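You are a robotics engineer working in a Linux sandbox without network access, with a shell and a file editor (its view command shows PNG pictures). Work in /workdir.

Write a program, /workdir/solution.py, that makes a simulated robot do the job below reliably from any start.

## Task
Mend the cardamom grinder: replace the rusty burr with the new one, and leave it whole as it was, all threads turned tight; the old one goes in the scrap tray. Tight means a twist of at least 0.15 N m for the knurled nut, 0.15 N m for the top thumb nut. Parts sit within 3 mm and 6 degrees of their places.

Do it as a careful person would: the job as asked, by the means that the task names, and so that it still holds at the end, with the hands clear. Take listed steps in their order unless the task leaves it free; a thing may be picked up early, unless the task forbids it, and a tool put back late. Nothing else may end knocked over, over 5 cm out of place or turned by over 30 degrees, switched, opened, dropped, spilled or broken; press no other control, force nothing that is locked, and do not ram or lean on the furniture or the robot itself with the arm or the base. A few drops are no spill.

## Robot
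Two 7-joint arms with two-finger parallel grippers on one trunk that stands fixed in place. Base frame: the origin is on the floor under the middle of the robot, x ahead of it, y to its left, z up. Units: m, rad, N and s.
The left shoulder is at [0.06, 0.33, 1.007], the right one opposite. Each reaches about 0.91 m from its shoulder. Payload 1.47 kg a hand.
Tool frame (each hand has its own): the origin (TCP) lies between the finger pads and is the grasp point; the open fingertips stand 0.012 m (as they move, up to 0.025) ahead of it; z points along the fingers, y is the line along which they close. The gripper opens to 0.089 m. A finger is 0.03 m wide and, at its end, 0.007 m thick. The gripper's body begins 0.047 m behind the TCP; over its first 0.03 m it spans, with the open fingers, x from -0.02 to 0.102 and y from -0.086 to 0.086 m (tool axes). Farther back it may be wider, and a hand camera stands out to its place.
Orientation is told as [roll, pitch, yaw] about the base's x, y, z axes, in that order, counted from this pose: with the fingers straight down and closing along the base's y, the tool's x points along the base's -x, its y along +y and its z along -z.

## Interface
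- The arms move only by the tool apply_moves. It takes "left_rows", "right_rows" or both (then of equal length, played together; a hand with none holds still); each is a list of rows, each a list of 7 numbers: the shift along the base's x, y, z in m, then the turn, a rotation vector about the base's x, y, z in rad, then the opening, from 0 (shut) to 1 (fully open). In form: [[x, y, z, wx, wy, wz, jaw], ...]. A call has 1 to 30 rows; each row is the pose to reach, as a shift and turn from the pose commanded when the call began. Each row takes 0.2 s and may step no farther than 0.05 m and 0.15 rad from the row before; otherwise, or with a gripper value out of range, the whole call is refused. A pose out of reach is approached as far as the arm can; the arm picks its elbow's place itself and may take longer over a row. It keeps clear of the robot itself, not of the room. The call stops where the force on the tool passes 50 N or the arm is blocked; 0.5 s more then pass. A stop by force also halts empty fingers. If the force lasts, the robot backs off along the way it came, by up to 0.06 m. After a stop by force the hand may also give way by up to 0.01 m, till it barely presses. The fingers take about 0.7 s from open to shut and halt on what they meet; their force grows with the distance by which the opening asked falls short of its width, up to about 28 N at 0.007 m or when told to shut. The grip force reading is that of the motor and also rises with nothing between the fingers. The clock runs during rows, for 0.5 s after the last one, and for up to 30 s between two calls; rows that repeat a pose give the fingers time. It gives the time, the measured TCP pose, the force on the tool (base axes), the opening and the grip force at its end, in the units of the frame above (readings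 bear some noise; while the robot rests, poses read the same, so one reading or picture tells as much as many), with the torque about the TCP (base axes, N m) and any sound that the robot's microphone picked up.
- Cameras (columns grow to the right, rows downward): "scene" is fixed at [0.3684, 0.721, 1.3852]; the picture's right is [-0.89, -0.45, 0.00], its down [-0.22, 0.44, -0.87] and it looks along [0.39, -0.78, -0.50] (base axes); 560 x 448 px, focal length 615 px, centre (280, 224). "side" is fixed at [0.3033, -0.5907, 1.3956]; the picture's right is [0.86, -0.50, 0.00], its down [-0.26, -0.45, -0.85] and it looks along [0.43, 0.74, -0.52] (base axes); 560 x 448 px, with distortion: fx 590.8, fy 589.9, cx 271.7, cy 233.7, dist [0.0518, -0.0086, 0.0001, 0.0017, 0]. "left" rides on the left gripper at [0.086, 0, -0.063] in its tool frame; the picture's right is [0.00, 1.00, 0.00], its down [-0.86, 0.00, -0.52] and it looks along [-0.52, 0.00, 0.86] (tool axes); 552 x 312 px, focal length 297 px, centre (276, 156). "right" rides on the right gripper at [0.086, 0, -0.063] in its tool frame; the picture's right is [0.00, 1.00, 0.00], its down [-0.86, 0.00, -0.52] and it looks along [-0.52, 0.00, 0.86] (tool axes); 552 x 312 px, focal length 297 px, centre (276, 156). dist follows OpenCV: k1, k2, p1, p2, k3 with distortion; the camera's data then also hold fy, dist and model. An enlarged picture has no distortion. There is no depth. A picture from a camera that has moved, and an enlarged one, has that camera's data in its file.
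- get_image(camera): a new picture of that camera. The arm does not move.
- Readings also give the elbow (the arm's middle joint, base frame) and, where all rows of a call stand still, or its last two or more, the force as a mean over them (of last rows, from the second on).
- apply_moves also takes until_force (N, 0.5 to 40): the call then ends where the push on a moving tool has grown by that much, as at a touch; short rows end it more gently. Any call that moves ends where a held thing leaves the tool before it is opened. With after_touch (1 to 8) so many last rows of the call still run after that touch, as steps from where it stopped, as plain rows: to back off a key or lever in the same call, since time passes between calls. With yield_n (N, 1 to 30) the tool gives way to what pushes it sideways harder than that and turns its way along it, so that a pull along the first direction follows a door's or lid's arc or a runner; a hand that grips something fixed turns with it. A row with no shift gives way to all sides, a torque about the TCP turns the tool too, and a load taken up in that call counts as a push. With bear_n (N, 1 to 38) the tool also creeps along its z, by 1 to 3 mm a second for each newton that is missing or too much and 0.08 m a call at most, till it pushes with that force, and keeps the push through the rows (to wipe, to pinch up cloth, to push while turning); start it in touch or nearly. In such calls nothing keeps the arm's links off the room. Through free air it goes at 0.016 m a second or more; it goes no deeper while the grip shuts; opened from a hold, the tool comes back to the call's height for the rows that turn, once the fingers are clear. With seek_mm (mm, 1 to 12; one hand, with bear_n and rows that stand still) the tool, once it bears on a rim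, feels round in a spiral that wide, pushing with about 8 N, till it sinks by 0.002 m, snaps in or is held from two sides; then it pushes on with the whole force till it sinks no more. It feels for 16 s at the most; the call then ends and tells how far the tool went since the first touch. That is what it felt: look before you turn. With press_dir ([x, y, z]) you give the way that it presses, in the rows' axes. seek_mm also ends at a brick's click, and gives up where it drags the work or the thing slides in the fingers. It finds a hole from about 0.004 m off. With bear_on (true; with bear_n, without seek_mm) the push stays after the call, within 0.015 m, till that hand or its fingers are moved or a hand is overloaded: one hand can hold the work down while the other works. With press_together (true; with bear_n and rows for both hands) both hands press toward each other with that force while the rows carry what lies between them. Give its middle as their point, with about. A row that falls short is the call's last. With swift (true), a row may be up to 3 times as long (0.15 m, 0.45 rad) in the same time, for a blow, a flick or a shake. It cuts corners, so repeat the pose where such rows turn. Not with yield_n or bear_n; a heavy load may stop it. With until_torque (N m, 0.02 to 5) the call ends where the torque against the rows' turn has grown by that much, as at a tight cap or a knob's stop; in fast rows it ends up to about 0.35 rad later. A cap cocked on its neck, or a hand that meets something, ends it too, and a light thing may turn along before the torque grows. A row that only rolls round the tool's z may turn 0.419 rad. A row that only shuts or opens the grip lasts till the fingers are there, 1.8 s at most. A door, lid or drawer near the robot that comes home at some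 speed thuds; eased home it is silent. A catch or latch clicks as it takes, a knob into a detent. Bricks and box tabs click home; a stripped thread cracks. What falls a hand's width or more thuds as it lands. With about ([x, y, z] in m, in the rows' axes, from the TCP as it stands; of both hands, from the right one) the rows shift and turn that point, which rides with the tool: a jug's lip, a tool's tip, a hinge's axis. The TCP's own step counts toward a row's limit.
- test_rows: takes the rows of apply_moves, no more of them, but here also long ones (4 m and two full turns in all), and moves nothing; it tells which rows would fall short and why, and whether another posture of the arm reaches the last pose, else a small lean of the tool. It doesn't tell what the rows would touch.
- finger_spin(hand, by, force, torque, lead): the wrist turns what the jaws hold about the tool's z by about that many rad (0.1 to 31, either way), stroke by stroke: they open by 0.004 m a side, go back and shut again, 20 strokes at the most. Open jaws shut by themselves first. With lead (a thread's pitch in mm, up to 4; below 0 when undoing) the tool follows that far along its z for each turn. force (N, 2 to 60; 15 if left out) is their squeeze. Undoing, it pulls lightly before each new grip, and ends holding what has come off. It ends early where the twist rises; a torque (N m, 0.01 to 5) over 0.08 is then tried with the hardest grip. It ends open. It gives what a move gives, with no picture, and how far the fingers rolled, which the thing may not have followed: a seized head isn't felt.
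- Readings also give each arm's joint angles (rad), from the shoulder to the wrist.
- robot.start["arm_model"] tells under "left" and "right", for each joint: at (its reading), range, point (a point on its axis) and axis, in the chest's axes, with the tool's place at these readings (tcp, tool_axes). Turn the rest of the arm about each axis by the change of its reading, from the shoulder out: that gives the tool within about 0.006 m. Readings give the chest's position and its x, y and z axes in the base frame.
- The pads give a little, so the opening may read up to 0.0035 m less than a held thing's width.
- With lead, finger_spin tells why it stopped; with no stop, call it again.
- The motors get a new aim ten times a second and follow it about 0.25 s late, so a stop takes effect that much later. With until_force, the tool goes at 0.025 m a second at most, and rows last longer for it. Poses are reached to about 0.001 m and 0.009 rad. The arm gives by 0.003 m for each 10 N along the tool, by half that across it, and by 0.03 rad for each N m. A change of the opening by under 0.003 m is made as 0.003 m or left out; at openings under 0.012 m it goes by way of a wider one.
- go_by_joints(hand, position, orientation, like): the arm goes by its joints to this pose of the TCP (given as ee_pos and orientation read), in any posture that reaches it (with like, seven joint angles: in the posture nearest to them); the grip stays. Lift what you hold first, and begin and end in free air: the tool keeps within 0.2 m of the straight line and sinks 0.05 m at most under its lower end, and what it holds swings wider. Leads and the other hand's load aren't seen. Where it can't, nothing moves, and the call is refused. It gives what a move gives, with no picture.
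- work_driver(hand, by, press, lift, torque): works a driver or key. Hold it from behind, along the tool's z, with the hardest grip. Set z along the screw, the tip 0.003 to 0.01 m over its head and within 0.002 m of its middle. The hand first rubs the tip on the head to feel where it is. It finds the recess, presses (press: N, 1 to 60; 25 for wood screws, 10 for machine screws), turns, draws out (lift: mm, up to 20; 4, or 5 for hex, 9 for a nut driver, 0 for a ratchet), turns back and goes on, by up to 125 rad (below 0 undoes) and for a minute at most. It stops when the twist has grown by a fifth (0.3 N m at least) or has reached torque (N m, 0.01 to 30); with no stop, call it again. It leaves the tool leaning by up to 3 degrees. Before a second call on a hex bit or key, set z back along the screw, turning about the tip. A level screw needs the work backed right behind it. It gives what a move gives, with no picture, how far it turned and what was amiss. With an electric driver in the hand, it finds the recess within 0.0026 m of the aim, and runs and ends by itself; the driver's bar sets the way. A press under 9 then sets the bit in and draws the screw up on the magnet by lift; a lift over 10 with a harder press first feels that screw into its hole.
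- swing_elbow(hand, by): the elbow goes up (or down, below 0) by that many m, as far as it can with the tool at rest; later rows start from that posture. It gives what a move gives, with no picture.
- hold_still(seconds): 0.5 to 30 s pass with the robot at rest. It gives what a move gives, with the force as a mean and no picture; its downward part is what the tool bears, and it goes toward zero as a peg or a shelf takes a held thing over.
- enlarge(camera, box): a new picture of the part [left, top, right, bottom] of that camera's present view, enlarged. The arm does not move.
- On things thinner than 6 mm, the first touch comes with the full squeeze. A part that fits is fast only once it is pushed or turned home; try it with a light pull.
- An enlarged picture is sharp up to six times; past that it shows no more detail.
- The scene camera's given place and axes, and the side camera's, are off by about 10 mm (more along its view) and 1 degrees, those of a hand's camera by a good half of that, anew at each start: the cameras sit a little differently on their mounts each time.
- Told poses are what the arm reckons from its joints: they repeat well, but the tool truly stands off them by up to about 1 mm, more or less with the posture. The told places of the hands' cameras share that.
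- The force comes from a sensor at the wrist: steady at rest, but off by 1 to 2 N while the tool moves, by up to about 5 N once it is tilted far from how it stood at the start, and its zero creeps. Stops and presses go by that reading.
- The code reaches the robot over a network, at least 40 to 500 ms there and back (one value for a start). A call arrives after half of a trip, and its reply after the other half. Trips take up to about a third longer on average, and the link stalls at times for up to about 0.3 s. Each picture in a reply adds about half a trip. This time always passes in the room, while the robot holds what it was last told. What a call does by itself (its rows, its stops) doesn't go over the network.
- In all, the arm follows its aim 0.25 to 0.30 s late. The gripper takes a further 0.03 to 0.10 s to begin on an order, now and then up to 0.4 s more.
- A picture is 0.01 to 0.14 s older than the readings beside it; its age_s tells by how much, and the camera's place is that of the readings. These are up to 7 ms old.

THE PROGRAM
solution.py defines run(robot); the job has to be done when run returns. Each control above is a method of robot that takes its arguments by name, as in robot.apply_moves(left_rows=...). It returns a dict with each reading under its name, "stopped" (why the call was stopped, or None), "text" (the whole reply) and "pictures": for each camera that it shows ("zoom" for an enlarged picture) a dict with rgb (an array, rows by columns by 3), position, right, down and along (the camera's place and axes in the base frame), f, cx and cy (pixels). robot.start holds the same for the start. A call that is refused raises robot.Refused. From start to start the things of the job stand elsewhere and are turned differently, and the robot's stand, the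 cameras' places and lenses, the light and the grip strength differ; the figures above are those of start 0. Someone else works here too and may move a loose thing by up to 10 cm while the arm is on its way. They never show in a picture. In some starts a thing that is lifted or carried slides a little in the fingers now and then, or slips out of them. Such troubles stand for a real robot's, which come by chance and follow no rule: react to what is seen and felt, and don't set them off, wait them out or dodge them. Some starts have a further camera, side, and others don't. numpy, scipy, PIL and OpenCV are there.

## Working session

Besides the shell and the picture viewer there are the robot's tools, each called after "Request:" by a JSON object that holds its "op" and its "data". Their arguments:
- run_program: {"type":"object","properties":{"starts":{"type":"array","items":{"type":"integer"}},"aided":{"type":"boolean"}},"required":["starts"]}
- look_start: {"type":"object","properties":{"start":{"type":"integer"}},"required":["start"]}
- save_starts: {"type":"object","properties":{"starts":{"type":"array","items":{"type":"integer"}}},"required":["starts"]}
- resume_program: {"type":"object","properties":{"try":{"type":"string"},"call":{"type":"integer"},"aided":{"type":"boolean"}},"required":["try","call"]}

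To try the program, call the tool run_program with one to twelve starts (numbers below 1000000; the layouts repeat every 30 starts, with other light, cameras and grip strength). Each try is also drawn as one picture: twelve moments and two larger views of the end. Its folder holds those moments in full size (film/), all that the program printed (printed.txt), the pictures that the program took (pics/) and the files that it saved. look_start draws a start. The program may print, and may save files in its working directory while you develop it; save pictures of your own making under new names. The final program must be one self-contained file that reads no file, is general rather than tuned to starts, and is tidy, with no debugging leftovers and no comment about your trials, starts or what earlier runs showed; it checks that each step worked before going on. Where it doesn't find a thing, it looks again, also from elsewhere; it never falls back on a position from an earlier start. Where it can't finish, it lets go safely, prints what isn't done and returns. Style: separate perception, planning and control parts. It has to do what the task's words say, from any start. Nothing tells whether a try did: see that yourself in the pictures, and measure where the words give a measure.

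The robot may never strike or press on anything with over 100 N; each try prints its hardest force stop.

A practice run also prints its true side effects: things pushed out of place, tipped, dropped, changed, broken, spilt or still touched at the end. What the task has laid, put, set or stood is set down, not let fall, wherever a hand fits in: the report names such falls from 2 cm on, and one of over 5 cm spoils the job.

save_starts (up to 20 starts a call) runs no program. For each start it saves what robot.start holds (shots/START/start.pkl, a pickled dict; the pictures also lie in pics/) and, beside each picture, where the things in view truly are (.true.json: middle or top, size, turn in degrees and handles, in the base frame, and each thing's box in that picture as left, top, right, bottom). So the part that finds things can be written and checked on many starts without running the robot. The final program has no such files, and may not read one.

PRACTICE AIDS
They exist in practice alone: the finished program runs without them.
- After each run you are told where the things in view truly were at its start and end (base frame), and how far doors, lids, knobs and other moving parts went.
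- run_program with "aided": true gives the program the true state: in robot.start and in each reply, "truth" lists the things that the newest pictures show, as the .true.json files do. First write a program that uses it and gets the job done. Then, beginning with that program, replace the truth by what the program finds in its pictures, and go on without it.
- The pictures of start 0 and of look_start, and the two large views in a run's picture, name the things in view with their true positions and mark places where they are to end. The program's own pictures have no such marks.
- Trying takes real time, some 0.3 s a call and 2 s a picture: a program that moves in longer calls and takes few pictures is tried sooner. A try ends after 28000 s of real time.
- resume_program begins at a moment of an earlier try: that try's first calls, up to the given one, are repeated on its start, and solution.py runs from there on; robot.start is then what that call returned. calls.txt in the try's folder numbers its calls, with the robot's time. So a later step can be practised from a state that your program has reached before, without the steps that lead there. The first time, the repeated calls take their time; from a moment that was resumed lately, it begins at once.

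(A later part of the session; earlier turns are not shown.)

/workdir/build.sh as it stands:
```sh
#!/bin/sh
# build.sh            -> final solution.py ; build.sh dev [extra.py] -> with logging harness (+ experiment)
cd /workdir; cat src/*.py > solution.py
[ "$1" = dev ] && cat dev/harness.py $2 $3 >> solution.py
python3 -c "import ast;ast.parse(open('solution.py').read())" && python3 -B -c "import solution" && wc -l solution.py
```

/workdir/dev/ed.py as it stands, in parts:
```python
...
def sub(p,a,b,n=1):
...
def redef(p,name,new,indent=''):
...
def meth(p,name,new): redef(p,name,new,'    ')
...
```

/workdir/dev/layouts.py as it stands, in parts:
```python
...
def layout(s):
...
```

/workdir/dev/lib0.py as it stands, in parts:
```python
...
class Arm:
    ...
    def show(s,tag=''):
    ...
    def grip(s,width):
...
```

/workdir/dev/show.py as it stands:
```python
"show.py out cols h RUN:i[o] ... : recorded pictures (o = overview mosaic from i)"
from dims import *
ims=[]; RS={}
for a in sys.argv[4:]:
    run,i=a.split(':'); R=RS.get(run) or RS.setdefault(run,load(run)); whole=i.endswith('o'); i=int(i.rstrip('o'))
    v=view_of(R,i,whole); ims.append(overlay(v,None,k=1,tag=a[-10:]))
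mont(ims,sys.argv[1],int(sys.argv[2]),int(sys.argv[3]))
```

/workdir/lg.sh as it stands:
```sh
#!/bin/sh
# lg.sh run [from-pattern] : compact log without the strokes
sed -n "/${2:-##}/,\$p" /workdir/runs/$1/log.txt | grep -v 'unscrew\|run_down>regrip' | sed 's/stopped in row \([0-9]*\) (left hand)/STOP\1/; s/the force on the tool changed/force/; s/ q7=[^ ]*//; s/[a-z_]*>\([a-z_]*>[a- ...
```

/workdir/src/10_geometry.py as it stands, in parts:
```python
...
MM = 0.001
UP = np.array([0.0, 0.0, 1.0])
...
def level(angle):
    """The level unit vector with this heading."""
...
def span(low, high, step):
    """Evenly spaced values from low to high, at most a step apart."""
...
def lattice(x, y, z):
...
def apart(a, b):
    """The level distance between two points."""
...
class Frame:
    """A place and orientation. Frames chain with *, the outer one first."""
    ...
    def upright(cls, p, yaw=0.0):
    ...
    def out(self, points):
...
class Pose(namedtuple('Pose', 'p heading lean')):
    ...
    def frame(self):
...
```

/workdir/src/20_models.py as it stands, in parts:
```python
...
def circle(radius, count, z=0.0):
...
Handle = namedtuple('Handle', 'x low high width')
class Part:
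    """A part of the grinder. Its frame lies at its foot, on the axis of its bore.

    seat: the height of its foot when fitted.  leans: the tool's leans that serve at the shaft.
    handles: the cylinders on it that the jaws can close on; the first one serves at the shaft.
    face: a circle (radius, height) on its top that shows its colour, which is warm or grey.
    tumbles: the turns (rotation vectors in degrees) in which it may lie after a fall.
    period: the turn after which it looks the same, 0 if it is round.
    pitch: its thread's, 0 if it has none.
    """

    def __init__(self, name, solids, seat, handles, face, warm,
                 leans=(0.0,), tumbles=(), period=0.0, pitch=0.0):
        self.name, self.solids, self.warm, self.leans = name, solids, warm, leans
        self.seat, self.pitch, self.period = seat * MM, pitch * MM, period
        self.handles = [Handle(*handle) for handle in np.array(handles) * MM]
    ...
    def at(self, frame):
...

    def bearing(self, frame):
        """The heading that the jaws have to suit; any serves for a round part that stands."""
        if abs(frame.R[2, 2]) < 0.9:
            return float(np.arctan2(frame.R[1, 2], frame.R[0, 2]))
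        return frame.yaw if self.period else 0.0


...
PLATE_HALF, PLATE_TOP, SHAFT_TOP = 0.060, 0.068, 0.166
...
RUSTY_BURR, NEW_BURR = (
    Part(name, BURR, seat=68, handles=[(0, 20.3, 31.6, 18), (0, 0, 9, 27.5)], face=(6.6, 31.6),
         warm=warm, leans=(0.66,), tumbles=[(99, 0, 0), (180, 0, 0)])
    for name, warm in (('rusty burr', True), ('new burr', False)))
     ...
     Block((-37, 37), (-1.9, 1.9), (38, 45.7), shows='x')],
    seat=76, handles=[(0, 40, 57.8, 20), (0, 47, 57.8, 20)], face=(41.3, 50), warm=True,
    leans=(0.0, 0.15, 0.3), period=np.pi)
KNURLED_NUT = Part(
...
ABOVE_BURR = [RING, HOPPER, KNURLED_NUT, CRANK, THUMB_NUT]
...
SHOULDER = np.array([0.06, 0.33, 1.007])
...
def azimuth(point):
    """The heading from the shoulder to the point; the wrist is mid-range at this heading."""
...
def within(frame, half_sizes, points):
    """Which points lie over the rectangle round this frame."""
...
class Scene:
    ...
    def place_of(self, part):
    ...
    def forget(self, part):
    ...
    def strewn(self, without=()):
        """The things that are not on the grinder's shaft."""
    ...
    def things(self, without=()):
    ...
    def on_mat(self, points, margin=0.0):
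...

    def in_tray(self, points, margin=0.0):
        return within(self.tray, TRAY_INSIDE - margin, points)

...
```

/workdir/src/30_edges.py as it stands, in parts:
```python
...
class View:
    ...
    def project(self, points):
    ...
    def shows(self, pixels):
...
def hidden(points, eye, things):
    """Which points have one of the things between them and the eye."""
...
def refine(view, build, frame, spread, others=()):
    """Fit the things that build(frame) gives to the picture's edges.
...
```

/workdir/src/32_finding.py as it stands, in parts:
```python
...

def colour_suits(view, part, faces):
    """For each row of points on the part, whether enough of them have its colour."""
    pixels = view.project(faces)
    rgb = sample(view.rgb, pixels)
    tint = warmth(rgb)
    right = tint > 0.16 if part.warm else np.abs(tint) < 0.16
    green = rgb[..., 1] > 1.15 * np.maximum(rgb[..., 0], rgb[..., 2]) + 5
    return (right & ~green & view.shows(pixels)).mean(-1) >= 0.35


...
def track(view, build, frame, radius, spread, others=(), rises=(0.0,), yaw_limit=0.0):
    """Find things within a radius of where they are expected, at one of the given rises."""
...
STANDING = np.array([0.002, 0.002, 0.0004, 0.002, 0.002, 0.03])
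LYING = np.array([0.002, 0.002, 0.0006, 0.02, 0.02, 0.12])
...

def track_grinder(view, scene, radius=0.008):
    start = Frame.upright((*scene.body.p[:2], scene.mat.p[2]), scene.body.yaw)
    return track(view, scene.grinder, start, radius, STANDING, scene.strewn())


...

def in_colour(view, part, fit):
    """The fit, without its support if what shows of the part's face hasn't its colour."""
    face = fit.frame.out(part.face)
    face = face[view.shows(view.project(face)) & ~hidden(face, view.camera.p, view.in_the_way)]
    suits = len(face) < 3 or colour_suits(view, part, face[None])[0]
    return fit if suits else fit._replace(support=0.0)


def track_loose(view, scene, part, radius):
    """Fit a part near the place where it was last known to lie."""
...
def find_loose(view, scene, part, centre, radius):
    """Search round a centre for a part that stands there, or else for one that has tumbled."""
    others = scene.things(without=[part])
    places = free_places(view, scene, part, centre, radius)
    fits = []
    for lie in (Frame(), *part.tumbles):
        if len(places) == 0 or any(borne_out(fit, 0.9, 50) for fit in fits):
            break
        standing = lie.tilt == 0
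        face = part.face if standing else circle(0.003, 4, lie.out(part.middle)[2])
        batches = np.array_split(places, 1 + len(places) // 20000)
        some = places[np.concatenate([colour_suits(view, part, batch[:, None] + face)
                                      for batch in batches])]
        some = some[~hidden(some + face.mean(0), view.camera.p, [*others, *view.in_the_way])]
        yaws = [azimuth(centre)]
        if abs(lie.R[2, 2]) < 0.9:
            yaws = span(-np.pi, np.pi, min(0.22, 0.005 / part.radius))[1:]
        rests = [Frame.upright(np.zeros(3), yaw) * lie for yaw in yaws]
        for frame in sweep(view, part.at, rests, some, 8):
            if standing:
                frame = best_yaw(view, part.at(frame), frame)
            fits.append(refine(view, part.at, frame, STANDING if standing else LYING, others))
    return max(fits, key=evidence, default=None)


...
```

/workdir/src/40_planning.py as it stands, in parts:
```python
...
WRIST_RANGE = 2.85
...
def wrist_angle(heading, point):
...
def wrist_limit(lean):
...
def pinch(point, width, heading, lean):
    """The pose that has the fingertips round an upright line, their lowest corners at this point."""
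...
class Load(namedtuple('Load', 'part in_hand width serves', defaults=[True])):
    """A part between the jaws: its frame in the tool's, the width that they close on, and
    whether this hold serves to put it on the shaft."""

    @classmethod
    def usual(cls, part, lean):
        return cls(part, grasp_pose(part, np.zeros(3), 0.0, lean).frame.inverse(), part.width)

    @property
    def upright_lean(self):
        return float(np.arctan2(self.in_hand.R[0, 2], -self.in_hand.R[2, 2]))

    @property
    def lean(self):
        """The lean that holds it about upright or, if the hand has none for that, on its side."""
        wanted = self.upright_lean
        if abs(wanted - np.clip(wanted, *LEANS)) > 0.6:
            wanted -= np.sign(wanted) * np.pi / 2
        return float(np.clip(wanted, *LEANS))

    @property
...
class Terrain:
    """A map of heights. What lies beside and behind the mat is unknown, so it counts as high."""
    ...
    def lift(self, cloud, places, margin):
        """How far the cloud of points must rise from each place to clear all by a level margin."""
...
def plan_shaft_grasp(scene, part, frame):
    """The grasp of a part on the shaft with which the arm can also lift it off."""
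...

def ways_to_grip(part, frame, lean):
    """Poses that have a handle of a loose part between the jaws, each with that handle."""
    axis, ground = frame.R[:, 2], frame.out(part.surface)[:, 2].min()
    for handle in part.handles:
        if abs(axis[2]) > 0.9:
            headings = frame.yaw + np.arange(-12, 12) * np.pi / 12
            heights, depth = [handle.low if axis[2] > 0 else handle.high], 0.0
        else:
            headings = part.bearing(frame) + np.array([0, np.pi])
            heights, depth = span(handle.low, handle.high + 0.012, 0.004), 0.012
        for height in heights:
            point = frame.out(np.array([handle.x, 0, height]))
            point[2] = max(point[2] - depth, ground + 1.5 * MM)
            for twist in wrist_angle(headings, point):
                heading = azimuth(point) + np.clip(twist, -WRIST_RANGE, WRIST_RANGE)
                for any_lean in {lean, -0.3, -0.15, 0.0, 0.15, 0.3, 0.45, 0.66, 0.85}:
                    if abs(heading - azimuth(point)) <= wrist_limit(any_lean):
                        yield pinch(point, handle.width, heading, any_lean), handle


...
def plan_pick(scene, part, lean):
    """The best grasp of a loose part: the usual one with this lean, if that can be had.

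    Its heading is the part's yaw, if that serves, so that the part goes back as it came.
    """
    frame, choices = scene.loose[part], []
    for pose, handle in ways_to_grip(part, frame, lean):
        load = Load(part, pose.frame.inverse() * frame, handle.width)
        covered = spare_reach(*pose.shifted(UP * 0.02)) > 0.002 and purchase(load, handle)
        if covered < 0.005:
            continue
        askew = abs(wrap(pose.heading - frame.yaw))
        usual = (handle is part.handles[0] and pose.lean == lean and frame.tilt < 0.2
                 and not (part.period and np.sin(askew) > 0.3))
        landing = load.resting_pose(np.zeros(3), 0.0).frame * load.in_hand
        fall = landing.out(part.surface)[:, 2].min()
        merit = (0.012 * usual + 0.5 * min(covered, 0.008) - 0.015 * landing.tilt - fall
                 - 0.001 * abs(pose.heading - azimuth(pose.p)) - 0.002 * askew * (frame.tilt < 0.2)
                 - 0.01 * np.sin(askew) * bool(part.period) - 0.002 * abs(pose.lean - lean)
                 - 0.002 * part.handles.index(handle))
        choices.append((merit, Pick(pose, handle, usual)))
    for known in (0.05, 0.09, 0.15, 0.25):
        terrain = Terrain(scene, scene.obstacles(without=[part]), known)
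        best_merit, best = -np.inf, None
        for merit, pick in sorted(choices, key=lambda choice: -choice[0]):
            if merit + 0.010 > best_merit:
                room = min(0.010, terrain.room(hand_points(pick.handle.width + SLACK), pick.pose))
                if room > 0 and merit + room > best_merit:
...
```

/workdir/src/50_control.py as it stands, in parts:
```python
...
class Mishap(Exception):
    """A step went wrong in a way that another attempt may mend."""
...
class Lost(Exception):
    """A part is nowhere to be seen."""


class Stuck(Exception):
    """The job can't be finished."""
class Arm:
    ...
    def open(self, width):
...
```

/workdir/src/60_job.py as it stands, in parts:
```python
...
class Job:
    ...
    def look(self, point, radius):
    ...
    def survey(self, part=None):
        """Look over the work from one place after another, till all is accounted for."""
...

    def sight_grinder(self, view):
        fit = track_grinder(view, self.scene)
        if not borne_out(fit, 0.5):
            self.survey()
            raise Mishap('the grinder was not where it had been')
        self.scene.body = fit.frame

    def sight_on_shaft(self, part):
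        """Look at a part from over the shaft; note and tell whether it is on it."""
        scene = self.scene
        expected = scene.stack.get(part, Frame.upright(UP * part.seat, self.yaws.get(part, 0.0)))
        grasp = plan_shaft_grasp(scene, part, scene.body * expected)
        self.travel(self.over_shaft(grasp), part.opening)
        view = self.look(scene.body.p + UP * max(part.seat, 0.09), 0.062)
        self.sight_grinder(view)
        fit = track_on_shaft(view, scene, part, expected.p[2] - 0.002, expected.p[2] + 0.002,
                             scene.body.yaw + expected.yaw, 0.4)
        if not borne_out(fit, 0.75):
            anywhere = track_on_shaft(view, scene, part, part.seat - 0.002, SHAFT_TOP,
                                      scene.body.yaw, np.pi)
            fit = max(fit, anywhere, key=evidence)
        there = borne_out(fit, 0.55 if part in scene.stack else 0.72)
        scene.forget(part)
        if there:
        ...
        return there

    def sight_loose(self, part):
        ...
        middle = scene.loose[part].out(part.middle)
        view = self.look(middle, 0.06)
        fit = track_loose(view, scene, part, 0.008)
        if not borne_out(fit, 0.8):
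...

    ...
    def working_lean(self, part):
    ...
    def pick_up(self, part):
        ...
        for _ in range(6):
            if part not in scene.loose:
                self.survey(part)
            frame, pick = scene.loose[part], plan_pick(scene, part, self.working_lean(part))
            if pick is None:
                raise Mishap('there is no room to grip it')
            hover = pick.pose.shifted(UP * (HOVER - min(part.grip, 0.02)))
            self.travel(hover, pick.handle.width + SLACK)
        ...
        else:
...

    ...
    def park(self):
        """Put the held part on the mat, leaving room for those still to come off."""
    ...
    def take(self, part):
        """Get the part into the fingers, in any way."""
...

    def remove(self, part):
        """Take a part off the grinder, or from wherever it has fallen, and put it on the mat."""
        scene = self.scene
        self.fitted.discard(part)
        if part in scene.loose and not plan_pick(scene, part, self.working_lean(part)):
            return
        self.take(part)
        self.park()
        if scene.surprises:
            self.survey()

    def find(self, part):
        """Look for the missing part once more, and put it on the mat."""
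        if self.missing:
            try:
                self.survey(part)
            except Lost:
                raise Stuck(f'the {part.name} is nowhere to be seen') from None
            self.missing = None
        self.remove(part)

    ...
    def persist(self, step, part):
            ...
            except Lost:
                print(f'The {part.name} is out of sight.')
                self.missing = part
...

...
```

View /tmp/a.png

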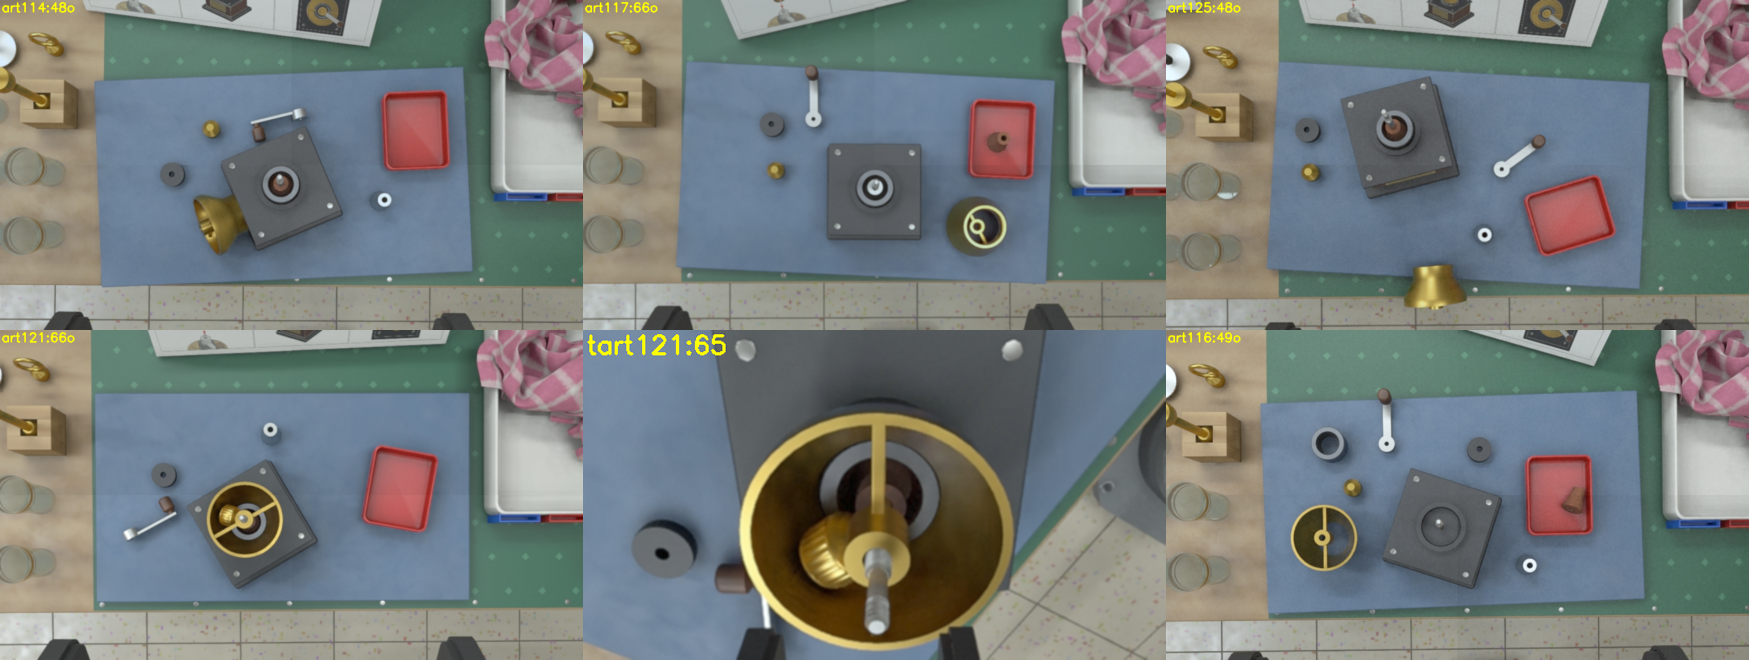

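```bash
cd /workdir && python3 - <<'E'
import re,glob
n=0
for f in sorted(glob.glob('runs/02[5679]_*/log.txt')+glob.glob('runs/030_*/log.txt')):
    L=open(f).read().split('\n'); grip=None
    for i,l in enumerate(L):
        m=re.match(r'(\d+) t=(\S+) (\S*) r(\d+) p=\[(.*?)\]',l)
        if not m: continue
        if m[3].endswith('shut_on') or 'tug' in m[3]: grip=(float(m[2]),[float(x) for x in m[5].split(',')]); n+=m[3].endswith('shut_on') and 'regrip' not in m[3]
        if L[i+1].startswith('Trouble') and 'left the fingers' in L[i+1] and not L[i-1].startswith('The INJ'):
            p=[float(x) for x in m[5].split(',')]
            print(f[5:17],L[i+1][17:-22],m[3][-30:],'dt=%.1f'%(float(m[2])-grip[0]),'moved',[round(a-b,3) for a,b in zip(p,grip[1])],'z=%.3f'%(p[2]-.737),l.split('w=')[1][:150])
print(n)
E
```

```text
025_start31/  park>travel dt=11.4 moved [-0.036, 0.171, -0.126] z=0.068 0.0 b nut[0.303, 0.293, 0.088]y106t22 heard: thud stopped in row 14 (left hand): the held thing left the tool; 
025_start31/ ri take_off dt=2.4 moved [0.0, 0.0, 0.087] z=0.195 0.0  ring[0.664, 0.095, 0.816]y-62t0 stopped in row 8 (left hand): the held thing left the tool;  
025_start31/  park>travel dt=4.9 moved [-0.133, -0.087, 0.05] z=0.099 0.0  burr[0.687, 0.001, 0.752]y62t0 stopped in row 11 (left hand): the held thing left the tool; 
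025_start33/  take_off dt=2.4 moved [-0.0, 0.001, 0.087] z=0.230 0.0  ring[0.69, 0.197, 0.816]y-70t0 opper[0.69, 0.197, 0.842]y-70t0 stopped in row 9 (left hand): the held thing left the tool;  
025_start42/  take_off>shut_on dt=0.0 moved [0.0, 0.0, 0.0] z=0.140 0.02 opper[0.693, 0.174, 0.842]y-60t1  burr[0.692, 0.174, 0.82]y-62t0 stops so far: 1, the hardest at 83 N 
026_start101 thumb nut fit>pick_up dt=1.4 moved [0.001, -0.001, 0.052] z=0.079 0.0 crank[0.689, 0.231, 0.894]y-112t7 b nut[0.625, 0.104, 0.747]y64t0 stopped in row 4 (left hand): the held thing left the tool;  
027_start104 crank remove>park>set_down>travel dt=10.2 moved [-0.029, 0.135, -0.135] z=0.040 0.0 crank[0.655, 0.274, 0.752]y-4t0 stopped in row 3 (left hand): the held thing left the tool;  
027_start106 hopper fit>pick_up dt=1.4 moved [0.0, 0.0, 0.05] z=0.115 0.0 opper[0.645, 0.279, 0.766]y10t0 stopped in row 4 (left hand): the held thing left the tool;  
027_start107 thumb nut remove>park>set_down>travel dt=4.7 moved [-0.032, -0.053, 0.019] z=0.214 0.0 b nut[0.373, 0.023, 0.161]y-84t3 heard: thud stopped in row 8 (left hand): the held thing left the tool;  cpu=1.4
030_start117 grinding ring fit>pick_up dt=1.9 moved [-0.0, 0.0, 0.05] z=0.088 0.0163  ring[0.582, 0.234, 0.748]y-88t0 stopped in row 4 (left hand): the held thing left the tool;  
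030_start121 hopper remove>take_off dt=3.6 moved [-0.002, 0.001, 0.034] z=0.178 0.0055  body[0.662, 0.096, 0.82]y-60t0  ring[0.662, 0.096, 0.816]y-60t0 opper[0.662, 0.096, 0.842]y-61t0 b nut[0.667, 0.113, 0.843]y-171t70  burr[0.66
030_start124 thumb nut remove>pick_up dt=1.6 moved [-0.001, -0.0, 0.049] z=0.076 0.0 crank[0.661, 0.114, 0.894]y-136t7 b nut[0.701, 0.308, 0.747]y16t0 stopped in row 4 (left hand): the held thing left the tool;  
030_start125 hopper remove>take_off dt=2.2 moved [-0.001, -0.0, 0.078] z=0.221 0.0  ring[0.714, 0.098, 0.816]y-75t0 opper[0.714, 0.099, 0.842]y-76t0 stopped in row 8 (left hand): the held thing left the tool;  
030_start125 hopper remove>take_off dt=1.7 moved [-0.001, -0.0, 0.038] z=0.181 0.0056  body[0.712, 0.099, 0.82]y-76t0  ring[0.712, 0.098, 0.816]y-75t0 opper[0.712, 0.099, 0.842]y-76t0  burr[0.712, 0.099, 0.82]y-76t0 stopped in ro
276
```

```bash
cd /workdir && grep -n '^##' runs/030_start121/log.txt | tr '\n' ' '; echo; grep -B7 -A3 'hopper: it left' runs/030_start121/log.txt | cut -c1-420; echo; grep -B14 'no room' runs/030_start121/log.txt | grep -v pic | cut -c1-160; for s in 114 117 125; do grep -o 'opper\[[^]]*\]y[-0-9]*t[0-9]*' runs/030_start$s/log.txt | tail -1; done
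```

```text
66:## remove thumb nut call 39 144:## remove crank call 86 212:## remove knurled nut call 115 255:## remove hopper call 144 
147 t=304.9 remove>take_off>reach_down r2 p=[0.6636, 0.097, 0.8995] q7=0.2,1.2,-0.8 F=[0.4, 0.1, 0.8] Mz=-0.01 w=0.0329 
148 t=307.2 remove>take_off>reach_down>lower r8 p=[0.6644, 0.0966, 0.8784] q7=0.2,1.1,-0.8 F=[0.7, -0.1, 1.7] Mz=-0.01 w=0.0329 b nut[0.671, 0.112, 0.843]y-180t60 
149 t=308.5 remove>take_off>shut_on r1 p=[0.6634, 0.0968, 0.8806] q7=0.2,1.1,-0.8 F=[-2.8, 1.1, 6.0] Mz=-0.02 w=0.0199 opper[0.664, 0.096, 0.842]y-62t1 b nut[0.668, 0.112, 0.844]y172t79 
150 t=309.4 remove>take_off>yield_sideways r1 p=[0.6634, 0.0969, 0.8805] q7=0.2,1.1,-0.8 F=[-1.3, 0.9, 5.2] Mz=-0.03 w=0.0199 
151 t=310.3 remove>take_off>yield_sideways r1 p=[0.6632, 0.097, 0.8805] q7=0.2,1.1,-0.8 F=[1.5, 0.1, 4.1] Mz=0.01 w=0.0199 opper[0.664, 0.096, 0.842]y-62t1 
      ~ load hopper [ 0.1  0.3 67.8] e=[ 0.5 -0.  -0.3] yaw=-59.6/-62.0 tilt=0.1/1
152 t=312.1 remove>take_off r9 p=[0.6609, 0.0979, 0.915] q7=0.2,1.2,-0.8 F=[-1.9, 0.9, 0.2] Mz=-0.01 w=0.0055  body[0.662, 0.096, 0.82]y-60t0  ring[0.662, 0.096, 0.816]y-60t0 opper[0.662, 0.096, 0.842]y-61t0 b nut[0.667, 0.113, 0.843]y-171t70  burr[0.662, 0.095, 0.82]y-56t0 stopped in row 5 (left hand): the held thing left the tool;  
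Trouble with the hopper: it left the fingers.
153 t=313.2 recover>open r1 p=[0.6621, 0.0974, 0.9152] q7=0.2,1.2,-0.8 F=[0.0, 0.4, 0.0] Mz=-0.01 w=0.0329 
154 t=314.1 recover>rise r1 p=[0.6613, 0.0978, 0.94] q7=0.2,1.3,-0.8 F=[0.1, 0.3, -0.7] Mz=-0.02 w=0.0329 
155 t=315.1 recover>sight_on_shaft>travel r1 p=[0.6648, 0.097, 0.9451] q7=0.2,1.3,-0.8 F=[0.4, 0.4, 0.0] Mz=-0.01 w=0.0329 

      track sup=0.94 n=214
      track sup=1.00 n=59
      track sup=0.00 n=0
      find_loose sup=0.79 n=85
      ~ body  e=[ 1.5  0.7 -0.6] yaw=-59.6/-60.0 tilt=0.0/0 
      ~ crank  e=[-23.3 -11.4  -0. ] yaw=118.9/-61.0 tilt=87.6/90 
      track sup=0.30 n=98
      find_loose sup=0.90 n=39
Trouble with the crank: there is no room to grip it.
opper[0.581, 0.2, 0.773]y-24t69
opper[0.569, -0.047, 0.766]y28t180
opper[0.508, 0.053, 0.767]y92t86
```

```bash
cd /workdir && ./lg.sh 030_start121 'Trouble with the crank: it left' 150 | head -64 | grep -v 'track sup=\(1.00\|.9\)' | awk '!/pic[0-9]+ .*overviews/ || c++%4==0'; echo; ./lg.sh 030_start114 'Trouble with the crank: it left' 150 | head -34 | grep 'find_loose\|crank\|pick\|##\|sight_loose'
```

```text
Trouble with the crank: it left the fingers.
94 t=177.1 recover>open r1 p=[.6869 .2109 .8564] F=[.1 .3 .1] Mz=-.01 w=.0348 
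95 t=178.1 recover>rise r1 p=[.6868 .2109 .8583] F=[.2 .3 .0] Mz=-.01 w=.0348 
96 t=181.4 sight_on_shaft>travel r13 p=[.6637 .0954 .9447] F=[.1 .3 .2] Mz=-.01 w=.0348 
97 pic47 recover>sight_on_shaft
 track sup=.21 n=82
 track sup=.30 n=74
 ~ body e=[ 1.1 .6 -.3] yaw=-59.6/-60.0 tilt=.0/0 
98 t=185.3 overviews>travel r13 p=[.5912 .0549 1.2375] F=[.1 .2 -.2] Mz=-.02 w=.0887 
99 pic48 recover>survey>overviews
 track sup=.87 n=654
 track sup=.00 n=0
 find_loose sup=.62 n=135
 ~ body e=[ 1.3 .5 -.6] yaw=-59.6/-60.0 tilt=.0/0 
103 t=193.4 overviews>travel r9 p=[.7217 .1536 1.0575] F=[.0 .0 .4] Mz=-.01 w=.0887 cpu=4.5
104 pic52 recover>survey>overviews
 track sup=.00 n=0
 find_loose sup=.79 n=85
 pick (array([.624 .257 .766]) np.float64(.5) .85 .0176 False)
 pick (array([.624 .257 .766]) np.float64(.5) .85 .0176 False)
 ~ body e=[ 1.5 .7 -.6] yaw=-59.6/-60.0 tilt=.0/0 
 ~ crank e=[-23.3 -11.4 -. ] yaw=118.9/-61.0 tilt=87.6/90 
108 t=202.7 pick_up>travel r9 p=[.623 .256 .8357] F=[.0 .0 .3] Mz=-.01 w=.0308 cpu=5.4
109 pic56 remove>pick_up>sight_loose
 track sup=.30 n=98
 find_loose sup=.90 n=39
 pick None
Trouble with the crank: there is no room to grip it.
 ~ crank e=[ 30.2 -110.1 -.7] yaw=-59.3/-61.0 tilt=90.3/90 
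110 t=208.6 recover>open r1 p=[.6231 .256 .8357] F=[-.1 .2 .3] Mz=-.03 w=.0441 cpu=4.6
111 t=212.3 overviews>travel r14 p=[.5907 .0524 1.238] F=[.3 .3 .0] Mz=-.04 w=.0883 
112 pic57 recover>survey>overviews
 track sup=.87 n=654
 track sup=.00 n=0
 track sup=.00 n=0
 pick None
## remove knurled nut call 115
 ~ body e=[ 1.6 .6 -.6] yaw=-59.5/-60.0 tilt=.0/0 
116 t=217.1 sight_on_shaft>travel r9 p=[.6642 .0956 .9449] F=[.0 .5 .1] Mz=-.01 w=.0456 cpu=.9
117 pic61 remove>take_off>sight_on_shaft
 track sup=.88 n=518
 track sup=.82 n=85
 ~ body e=[ 1.5 .8 -.5] yaw=-59.6/-60.0 tilt=.1/0 
 ~ knurled nut stack e=[1.7 .7 .4] yaw=-59.6/-59.0 tilt=.4/0 [ .4 .3 134.8]
118 t=218.5 take_off>reach_down r2 p=[.664 .0953 .9085] F=[.1 .4 -.1] Mz=.0 w=.0456 
119 t=220.1 reach_down>lower r4 p=[.6642 .0957 .898] F=[.1 .4 .0] Mz=.0 w=.0456 
 ~ load knurled nut [-.3 -. 26. ] e=[ 1.6 -.1 1.9] yaw=142.8/-112.0 tilt=.0/0
137 t=288.8 remove>take_off r3 p=[.6638 .0962 .9364] F=[.6 .1 -.7] Mz=.0 w=.0329 d nut[.663 .096 .913]y-112t0 
 pick (array([.787 .069 .786]) np.float64(.38) .66 .018000000000000002 True)
 plan_parking Spot(foot=array([.7328 .2236 .7364]) yaw=np.float64(.0))

Trouble with the crank: it left the fingers.
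 find_loose sup=.68 n=120
 pick None
## remove knurled nut call 85
 ~ crank e=[ 3.3 1.9 -.7] yaw=106.5/104.0 tilt=90.5/90 
 pick (array([ .608 -.024 .786]) np.float64(.17) .66 .018000000000000002 True)
```

```bash
cd /workdir
cat dev/t_mc.py dev/eng.py
```

```text
from layouts import *
import time,collections
rng=np.random.default_rng(int(sys.argv[2]) if len(sys.argv)>2 else 0); mode=sys.argv[1]
def wl(sc,p): return plan_shaft_grasp(sc,p,sc.place_of(p)).lean
def parked(s):
    sc=layout(s); sc.loose[NEW_BURR]=Frame.upright((*sc.loose[NEW_BURR].p[:2],.737),-.5)
    leans={p:wl(sc,p) for p in [RUSTY_BURR,*ABOVE_BURR]}; leans[NEW_BURR]=.66; st=dict(sc.stack)
    for p in reversed(ABOVE_BURR):
        sc.forget(p); l={q:leans[q] for q in sc.stack if q is not RUSTY_BURR}
        x=plan_parking(sc,Load.usual(p,leans[p]),{**l,p:leans[p]}); assert x,(s,p.name)
        sc.loose[p]=Frame.upright(*x)
    sc.forget(RUSTY_BURR); x=plan_scrapping(sc,Load.usual(RUSTY_BURR,.66)); assert x,s
    sc.loose[RUSTY_BURR]=Frame.upright(*x); st[NEW_BURR]=st.pop(RUSTY_BURR)
    return sc,leans,st
C=collections.Counter(); t0=time.time()
for s in range(30):
    sc,leans,st=parked(s)
    for p in (NEW_BURR,*ABOVE_BURR):
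        f0=sc.loose[p]; pk=plan_pick(sc,p,leans[p]); C[p.name,"as parked",pk and pk.serves]+=1; (pk and pk.serves) or print(s,p.name,"AS PARKED",pk and pk.pose,(f0.p-sc.body.p)[:2]*100,apart(f0.p,SHOULDER))
        for k in range(3):
            T=Terrain(sc,sc.things(without=[p]))
            for _ in range(100):
                d=level(rng.uniform(0,7))*rng.uniform(.03,.1); f=f0.moved(d,UP*rng.uniform(-.6,.6))
                if mode=='lie':
                    if not p.tumbles: break
                    f=Frame.upright(f.p,rng.uniform(0,7))*p.tumbles[rng.integers(len(p.tumbles))]
                pts=f.out(p.surface)
                if sc.on_mat(pts).all() and T.lift(pts-f.p,f.p,.010)<=1e-4: break
            if mode=='lie' and not p.tumbles: continue
            sc.loose[p]=f; n=0
            while n<4:
                pk=plan_pick(sc,p,leans[p]); n+=1
                if pk is None: n='nopick%d'%n; break
                if pk.serves: break
                ld=Load(p,pk.pose.frame.inverse()*sc.loose[p],pk.handle.width); sc.forget(p); x=plan_parking(sc,ld,{p:leans[p]})
                if x is None: n='nopark'; break
                g=ld.resting_pose(x.foot,x.yaw-ld.askew).frame*ld.in_hand
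                if g.tilt<.62: sc.loose[p]=Frame.upright(*x)
                else:
                    ax=g.R[:,2]; sc.loose[p]=Frame.upright(x.foot,np.arctan2(ax[1],ax[0])+np.pi/2)*p.tumbles[0]
            C[p.name,mode,n]+=1
            if isinstance(n,str): print(s,p.name,n,(f.p-sc.body.p)[:2]*100,'dist %.2f'%apart(f.p,SHOULDER),'tilt %.0f'%np.degrees(f.tilt))
        sc.forget(p); sc.stack[p]=st[p]
for k in sorted(C,key=str): print(k,C[k])
print(time.time()-t0)
import sys,glob; sys.path[:0]=['/workdir','/workdir/dev']
def loadsrc(g,upto='99'):
    for f in sorted(glob.glob('/workdir/src/*.py')):
        if f.split('/')[-1][:2]<=upto: exec(compile(open(f).read(),f,'exec'),g)
```

```bash
cd /workdir && python3 - <<'E'
import sys; sys.path.insert(0,'dev')
from ed import *
# hopper: neck handle and ways of lying
sub(M,'''    seat=76, handles=[(0, 40, 57.8, 20), (0, 47, 57.8, 20)], face=(41.3, 50), warm=True,
    leans=(0.0, 0.15, 0.3), period=np.pi)''','''    seat=76, handles=[(0, 40, 57.8, 20), (0, 47, 57.8, 20), (0, 0, 12, 54)], face=(41.3, 50),
    warm=True, leans=(0.0, 0.15, 0.3), tumbles=[(69, 0, 0), (88, 0, 0), (180, 0, 0)], period=np.pi)''')
E
./build.sh; cat > dev/t_adj.py <<'E'
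from layouts import *
import time,collections
from multiprocessing import Pool
def wl(sc,p): return plan_shaft_grasp(sc,p,sc.place_of(p)).lean
def one(s):
    rng=np.random.default_rng(s); out=[]
    for p in (NEW_BURR,*ABOVE_BURR):
        sc=layout(s); sc.loose[NEW_BURR]=Frame.upright((*sc.loose[NEW_BURR].p[:2],.737),-.5)
        lean=.66 if p is NEW_BURR else wl(sc,p); sc.forget(p)
        for q in ABOVE_BURR[1:]: sc.forget(q)
        T=Terrain(sc,sc.things()); lie=[Frame(),*p.tumbles][rng.integers(1+len(p.tumbles))]
        gap=rng.choice([0,.004,.010]); d=level(rng.uniform(-1.2,1.2)+rng.choice([1,1,-1])*np.pi/2); yaw=rng.uniform(0,7)
        for r in span(.05,.25,.002):
            f=Frame.upright(sc.body.p+d*r,yaw)*lie; pts=f.out(p.surface)
            if T.lift(pts-f.p,f.p,gap)<=1e-4: break
        if not sc.on_mat(pts).all(): continue
        sc.loose[p]=f; t=time.time(); pk=plan_pick(sc,p,lean)
        out.append((p.name,round(np.degrees(f.tilt)),gap,pk is not None,s,np.round((f.p-sc.body.p)[:2]*100),round(apart(f.p,SHOULDER),2),round(time.time()-t,1)))
    return out
R=sum(Pool(2).map(one,range(30)),[])
C=collections.Counter((r[0],r[1]>20,r[3]) for r in R)
for k in sorted({k[:2] for k in C}): print(k,C[(*k,True)],'ok',C[(*k,False)],'none')
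for r in R:
    if not r[3]: print(*r)
print('max time',max(r[-1] for r in R))
E
cd dev; time OMP_NUM_THREADS=1 python3 t_adj.py
```

```text
2119 solution.py
('crank', False) 10 ok 0 none
('crank', True) 14 ok 3 none
('grinding ring', False) 12 ok 1 none
('grinding ring', True) 6 ok 7 none
('hopper', False) 4 ok 0 none
('hopper', True) 17 ok 3 none
('knurled nut', False) 12 ok 0 none
('knurled nut', True) 7 ok 10 none
('new burr', False) 5 ok 0 none
('new burr', True) 21 ok 3 none
('thumb nut', False) 7 ok 3 none
('thumb nut', True) 10 ok 10 none
grinding ring 0 0.0 False 0 [ 8. -5.] 0.79 0.2
thumb nut 180 0.0 False 0 [2. 9.] 0.69 0.4
new burr 180 0.0 False 2 [4. 7.] 0.67 0.5
knurled nut 90 0.0 False 2 [ 2. 10.] 0.65 0.3
thumb nut 0 0.004 False 3 [ -5. -10.] 0.62 0.5
grinding ring 90 0.004 False 4 [ 3. 10.] 0.66 0.3
knurled nut 90 0.0 False 4 [2. 8.] 0.65 0.3
thumb nut 90 0.004 False 5 [-7. -5.] 0.64 0.3
new burr 99 0.004 False 6 [ -7. -18.] 0.63 0.6
grinding ring 90 0.0 False 7 [-9.  8.] 0.49 0.4
grinding ring 90 0.01 False 10 [9. 7.] 0.73 0.3
knurled nut 90 0.0 False 10 [-1. 10.] 0.62 0.3
grinding ring 90 0.004 False 11 [-10.   7.] 0.54 0.3
hopper 88 0.0 False 11 [ 8. -8.] 0.74 0.2
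knurled nut 90 0.0 False 11 [-4.  9.] 0.6 0.3
thumb nut 90 0.0 False 12 [7. 7.] 0.71 0.3
knurled nut 90 0.004 False 13 [-8. -5.] 0.61 0.3
crank 90 0.01 False 13 [ -6. -24.] 0.73 0.2
thumb nut 90 0.01 False 13 [ -1. -25.] 0.78 0.2
grinding ring 90 0.004 False 14 [-0. 10.] 0.6 0.3
knurled nut 90 0.01 False 14 [-3.  9.] 0.58 0.3
knurled nut 90 0.0 False 15 [ 1. -8.] 0.66 0.3
thumb nut 90 0.0 False 15 [-8.  4.] 0.53 0.3
thumb nut 90 0.004 False 17 [6. 7.] 0.7 0.3
hopper 88 0.004 False 18 [-2. 11.] 0.63 0.2
knurled nut 90 0.01 False 19 [ 4. 17.] 0.64 0.3
thumb nut 90 0.004 False 19 [-9.  6.] 0.52 0.3
crank 90 0.01 False 21 [ 12. -22.] 0.85 0.2
thumb nut 0 0.004 False 21 [-3. -8.] 0.65 0.5
knurled nut 90 0.004 False 22 [0. 9.] 0.63 0.4
thumb nut 90 0.004 False 22 [-8.  4.] 0.56 0.4
grinding ring 90 0.004 False 24 [-1. 11.] 0.56 0.4
knurled nut 90 0.004 False 24 [-9.  6.] 0.5 0.3
crank 90 0.01 False 24 [  6. -25.] 0.77 0.3
thumb nut 0 0.0 False 24 [6. 6.] 0.65 0.5
thumb nut 90 0.0 False 26 [-8.  5.] 0.5 0.3
thumb nut 180 0.004 False 27 [-1. -9.] 0.63 0.5
grinding ring 90 0.0 False 28 [4. 9.] 0.61 0.4
hopper 69 0.01 False 28 [ -0. -27.] 0.73 0.1
new burr 180 0.0 False 29 [-0.  9.] 0.62 0.6
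max time 0.6
real	0m23.254s
user	0m44.108s
sys	0m1.398s
```

```bash
cd /workdir && python3 - <<'E'
import sys; sys.path.insert(0,'dev')
from ed import *
redef(P,'ways_to_grip','''
def holds_on(part, frame):
    """The handles of a loose part, each with the headings that suit it and points for the tips.

    A round part that lies on its side can also be gripped by its ends.
    """
    rising = frame.R[2, 2]
    for handle in part.handles:
        if abs(rising) > 0.9:
            point = frame.out(np.array([handle.x, 0, handle.low if rising > 0 else handle.high]))
            yield handle, frame.yaw + np.arange(-12, 12) * np.pi / 12, [point]
        else:
            line = lattice([handle.x], [0], span(handle.low - 0.008, handle.high + 0.012, 0.004))
            yield handle, part.bearing(frame) + np.array([0, np.pi]), frame.out(line) - UP * 0.012
    if abs(rising) < 0.3 and not part.period:
        yield (Handle(0.0, 0.0, part.height, part.height),
               part.bearing(frame) + np.array([-0.5, 0.5]) * np.pi,
               [frame.out(UP * part.height / 2) - UP * 0.008])


def ways_to_grip(part, frame, lean):
    """Poses that have a handle of a loose part between the jaws, each with that handle and
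    with how far it is off the middle of the pads."""
    ground = frame.out(part.surface)[:, 2].min()
    leans = {lean, -0.3, -0.15, 0.0, 0.15, 0.3, 0.45, 0.66, 0.85}
    for handle, headings, points in holds_on(part, frame):
        offsets = (0.0, -0.008, 0.008) if len(points) == 1 else (0.0,)
        for point, heading, any_lean, offset in product(points, headings, leans, offsets):
            twist = np.clip(wrist_angle(heading, point), -WRIST_RANGE, WRIST_RANGE)
            if abs(twist) <= wrist_limit(any_lean):
                heading = azimuth(point) + twist
                tips = np.array([*point[:2], max(point[2], ground + 1.5 * MM)])
                yield pinch(tips + offset * level(heading), handle.width, heading, any_lean), handle, offset
''')
sub(P,'''    for pose, handle in ways_to_grip(part, frame, lean):''','''    for pose, handle, offset in ways_to_grip(part, frame, lean):''')
sub(P,'''frame.tilt < 0.2
                 and not (part.period''','''frame.tilt < 0.2
                 and not offset and not (part.period''')
sub(P,'''                 - 0.002 * part.handles.index(handle))''','''                 - 0.002 * (handle is not part.handles[0]) - 0.5 * abs(offset))''')
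sub(P,'''        wanted = self.upright_lean
''','''        if abs(self.in_hand.R[1, 2]) > 0.7:
            return 0.15
        wanted = float(np.arctan2(self.in_hand.R[0, 2], -self.in_hand.R[2, 2]))
''')
sub(P,'''    @property
    def upright_lean(self):
        return float(np.arctan2(self.in_hand.R[0, 2], -self.in_hand.R[2, 2]))

''','')
E
grep -n upright_lean src/*.py; ./build.sh;  cd dev; time OMP_NUM_THREADS=1 python3 t_adj.py
```

```text
2131 solution.py
('crank', False) 10 ok 0 none
('crank', True) 14 ok 3 none
('grinding ring', False) 12 ok 1 none
('grinding ring', True) 13 ok 0 none
('hopper', False) 4 ok 0 none
('hopper', True) 17 ok 3 none
('knurled nut', False) 12 ok 0 none
('knurled nut', True) 14 ok 3 none
('new burr', False) 5 ok 0 none
('new burr', True) 24 ok 0 none
('thumb nut', False) 9 ok 1 none
('thumb nut', True) 16 ok 4 none
grinding ring 0 0.0 False 0 [ 8. -5.] 0.79 0.5
thumb nut 0 0.004 False 3 [ -5. -10.] 0.62 1.2
knurled nut 90 0.0 False 4 [2. 8.] 0.65 0.7
hopper 88 0.0 False 11 [ 8. -8.] 0.74 0.2
thumb nut 90 0.0 False 12 [7. 7.] 0.71 0.7
crank 90 0.01 False 13 [ -6. -24.] 0.73 0.3
knurled nut 90 0.0 False 15 [ 1. -8.] 0.66 0.4
thumb nut 90 0.0 False 15 [-8.  4.] 0.53 0.5
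thumb nut 90 0.004 False 17 [6. 7.] 0.7 0.4
hopper 88 0.004 False 18 [-2. 11.] 0.63 0.3
thumb nut 90 0.004 False 19 [-9.  6.] 0.52 0.5
crank 90 0.01 False 21 [ 12. -22.] 0.85 0.2
knurled nut 90 0.004 False 22 [0. 9.] 0.63 0.5
crank 90 0.01 False 24 [  6. -25.] 0.77 0.3
hopper 69 0.01 False 28 [ -0. -27.] 0.73 0.1
max time 1.3
real	0m37.104s
user	1m11.038s
sys	0m1.385s
```

```bash
cd /workdir && python3 - <<'E'
import sys; sys.path.insert(0,'dev')
from ed import *
sub(P,'span(handle.low - 0.008, handle.high + 0.012, 0.004)','span(handle.low - 0.012, handle.high + 0.012, 0.004)')
# colours
sub(M,'''    face: a circle (radius, height) on its top that shows its colour, which is warm or grey.
''','''    face: a circle (radius, height) on its top that shows its colour, which is warm or grey.
    A handle off its axis is a wooden knob.
''')
sub(M,'''    def bearing(self, frame):''','''    def patches(self, frame):
        """Groups of points that show its colours from above, and whether each is warm."""
        face = frame.out(self.face) if frame.tilt < 0.8 else frame.out(self.middle) + circle(0.003, 4)
        knobs = [frame.out(np.array([x, 0, (low + high) / 2])) for x, low, high, _ in self.handles if x]
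        return [(face, self.warm)] + [(knob + circle(0.004, 8), True) for knob in knobs]

    def bearing(self, frame):''')
sub(F,'''def colour_suits(view, part, faces):
    """For each row of points on the part, whether enough of them have its colour."""''','''def colour_suits(view, faces, warm):
    """For each row of points, whether enough of them have a warm colour, or else a grey one."""''')
sub(F,'if part.warm else','if warm else')
redef(F,'in_colour','''
def in_colour(view, part, fit):
    """The fit, without its support if what shows of the part hasn't its colours."""
    for points, warm in part.patches(fit.frame):
        shown = view.shows(view.project(points)) & ~hidden(points, view.camera.p, view.in_the_way)
        if shown.sum() > 2 and not colour_suits(view, points[None, shown], warm)[0]:
            return fit._replace(support=0.0)
    return fit
''')
sub(F,'''        face = part.face if standing else circle(0.003, 4, lie.out(part.middle)[2])
''','''        face = part.patches(lie)[0][0]
''')
sub(F,'colour_suits(view, part, batch[:, None] + face)','colour_suits(view, batch[:, None] + face, part.warm)')
sub(F,'''            fits.append(refine(view, part.at, frame, STANDING if standing else LYING, others))
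''','''            fit = refine(view, part.at, frame, STANDING if standing else LYING, others)
            if not scene.in_body(fit.frame.out(part.surface)).any():
                fits.append(in_colour(view, part, fit))
''')
sub(M,'''    def in_tray(self, points, margin=0.0):''','''    def in_body(self, points):
        sunk = points[:, 2] < self.body.p[2] + PLATE_TOP - 0.005
        return sunk & within(self.body, PLATE_HALF - 0.003, points)

    def in_tray(self, points, margin=0.0):''')
sub(F,'''def track_grinder(view, scene, radius=0.008):
    start = Frame.upright((*scene.body.p[:2], scene.mat.p[2]), scene.body.yaw)
    return track(view, scene.grinder, start, radius, STANDING, scene.strewn())''','''def track_grinder(view, scene, covers=()):
    """Fit the grinder near its last place, without the edges that the covers may hide."""
    start = Frame.upright((*scene.body.p[:2], scene.mat.p[2]), scene.body.yaw)
    return track(view, scene.grinder, start, 0.008, STANDING, [*scene.strewn(), *covers])''')
sub(J,'''    def sight_grinder(self, view):
        fit = track_grinder(view, self.scene)''','''    def sight_grinder(self, view, covers=()):
        fit = track_grinder(view, self.scene, covers)''')
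sub(J,'''        self.sight_grinder(view)
''','''        self.sight_grinder(view, [] if part in scene.stack else part.at(scene.body * expected))
''')
sub(J,'''        view = self.look(middle, 0.06)
''','''        outline = scene.loose[part].out(part.surface)
        view = self.look((outline.min(0) + outline.max(0)) / 2, 0.06)
''')
sub(J,'''            if part not in scene.loose:
                self.survey(part)
            frame, pick = scene.loose[part], plan_pick(scene, part, self.working_lean(part))
            if pick is None:
                raise Mishap('there is no room to grip it')
''','''            pick = part in scene.loose and plan_pick(scene, part, self.working_lean(part))
            if not pick:
                self.survey(part)
                pick = plan_pick(scene, part, self.working_lean(part))
            if not pick:
                raise Lost(part)
            frame = scene.loose[part]
''')
meth(J,'remove','''
    def remove(self, part):
        """Take a part off the grinder, or from wherever it has fallen, and put it on the mat."""
        self.fitted.discard(part)
        self.take(part)
        self.park()
        if self.scene.surprises:
            self.survey()
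''')
meth(J,'find','''
    def find(self, part):
        """Try once more to get the missing part, and put it on the mat."""
        try:
            self.remove(part)
        except Lost:
            raise Stuck(f'the {part.name} cannot be got at') from None
        self.missing = None
''')
sub(C,'"""A part is nowhere to be seen."""','"""A part is nowhere to be seen, or lies where it can\'t be gripped."""')
sub(J,"is out of sight.","is out of sight or out of reach.")
E
./build.sh; grep -n "def scrap" -A 14 src/60_job.py; grep -n "def check" -A 10 src/60_job.py; for s in 114 117 125 121 119 120 123 124 116; do echo == $s; awk '/^The INJ|^Trouble/{print} /pic[0-9]+ .*survey>overviews/{ if(c++%4==0) printf "%s ", $2} /pic[0-9]+ .*sight_loose/{printf "(%s) ", $2} /^##/{printf "| "}' runs/030_start$s/log.txt | grep -A1 -B0 'left the' | grep -v '^--' | sed 's/Trouble with the //; s/it left the fingers.//; s/The INJ.*//' | tr '\n' ' ' | sed 's/pic//g' | cut -c1-420; echo; done
```

```text
2144 solution.py
509:    def scrap(self, part):
510-        if self.load and self.scene.surprises:
511-            self.park()
512-        if self.scene.surprises:
513-            self.survey()
514-        self.take(part)
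515-        spot = plan_scrapping(self.scene, self.load)
516-        if spot is None:
517-            raise Stuck('the tray is out of reach')
518-        self.set_down(spot, is_red)
519-        self.scrapped = True
520-
521-    def seated(self, part, slack=0.0):
522-        """Whether a part was seen on its seat. The crank droops there till its nut is on."""
523-        frame = self.scene.stack.get(part)
545:    def check(self, part):
546-        """See that the scrapped part still lies in the tray."""
547-        scene = self.scene
548-        if not self.load:
549-            self.survey()
550-        if part not in scene.loose or not scene.in_tray(scene.loose[part].out(part.middle)):
551-            self.scrapped = False
552-            self.scrap(part)
553-
554-    def recover(self, part, mishap):
555-        """Find out how things stand after a mishap."""
== 114
crank:  33 |  knurled nut:  39 (43) (45) |  hopper:  48 52 56 60 64 | 68 72 76 80 84  

== 117
rusty burr:  45 (49) (51) | (52) | (55) grinding ring:  57 (61) | (64)  hopper:  66 70 74 78 82 | 86 90 94 98 102  

== 125
| (30) | (33) | (36) | hopper:  hopper:  41 hopper: the grinder was not where it had been. hopper:  48 52 56 60 64 | 68 72 76 80 84  

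== 121
thumb nut:  30 34 38 42 |  crank:  48 52 (56) crank: there is no room to grip it. 57 | (63) | hopper:  66 hopper: the grinder was not where it had been. 

== 119
knurled nut:  36 | (42) | (45) | (48) | (49) | (52) | (56) | (61) | (68)  crank:  70 (74) | (77) | 83  

== 120
thumb nut:  30 (34) (36) | (39) |  knurled nut:  42 (46) (48) | (51) | (54) | (57) | (58)  new burr:  60 (64) | (67) | (72) | (75) | (79) | (82) | 86  

== 123
grinding ring:  42 (46) (48) | (51) | (52)  new burr:  54 (58) | (61) | (66)  hopper:  68 (72) | (75) | (79) | (82) | 86  

== 124
thumb nut:  30 (34)  thumb nut:  36 (40) thumb nut:  42 (46) (48) | (51) |  knurled nut:  55 (59) (61) | (64) | (67) | (70) | (71) (73) (74) | (77) | (80) | (83) | (87) | (90) | 94  

== 116
rusty burr:  45 rusty burr: there is no room to grip it. 
```

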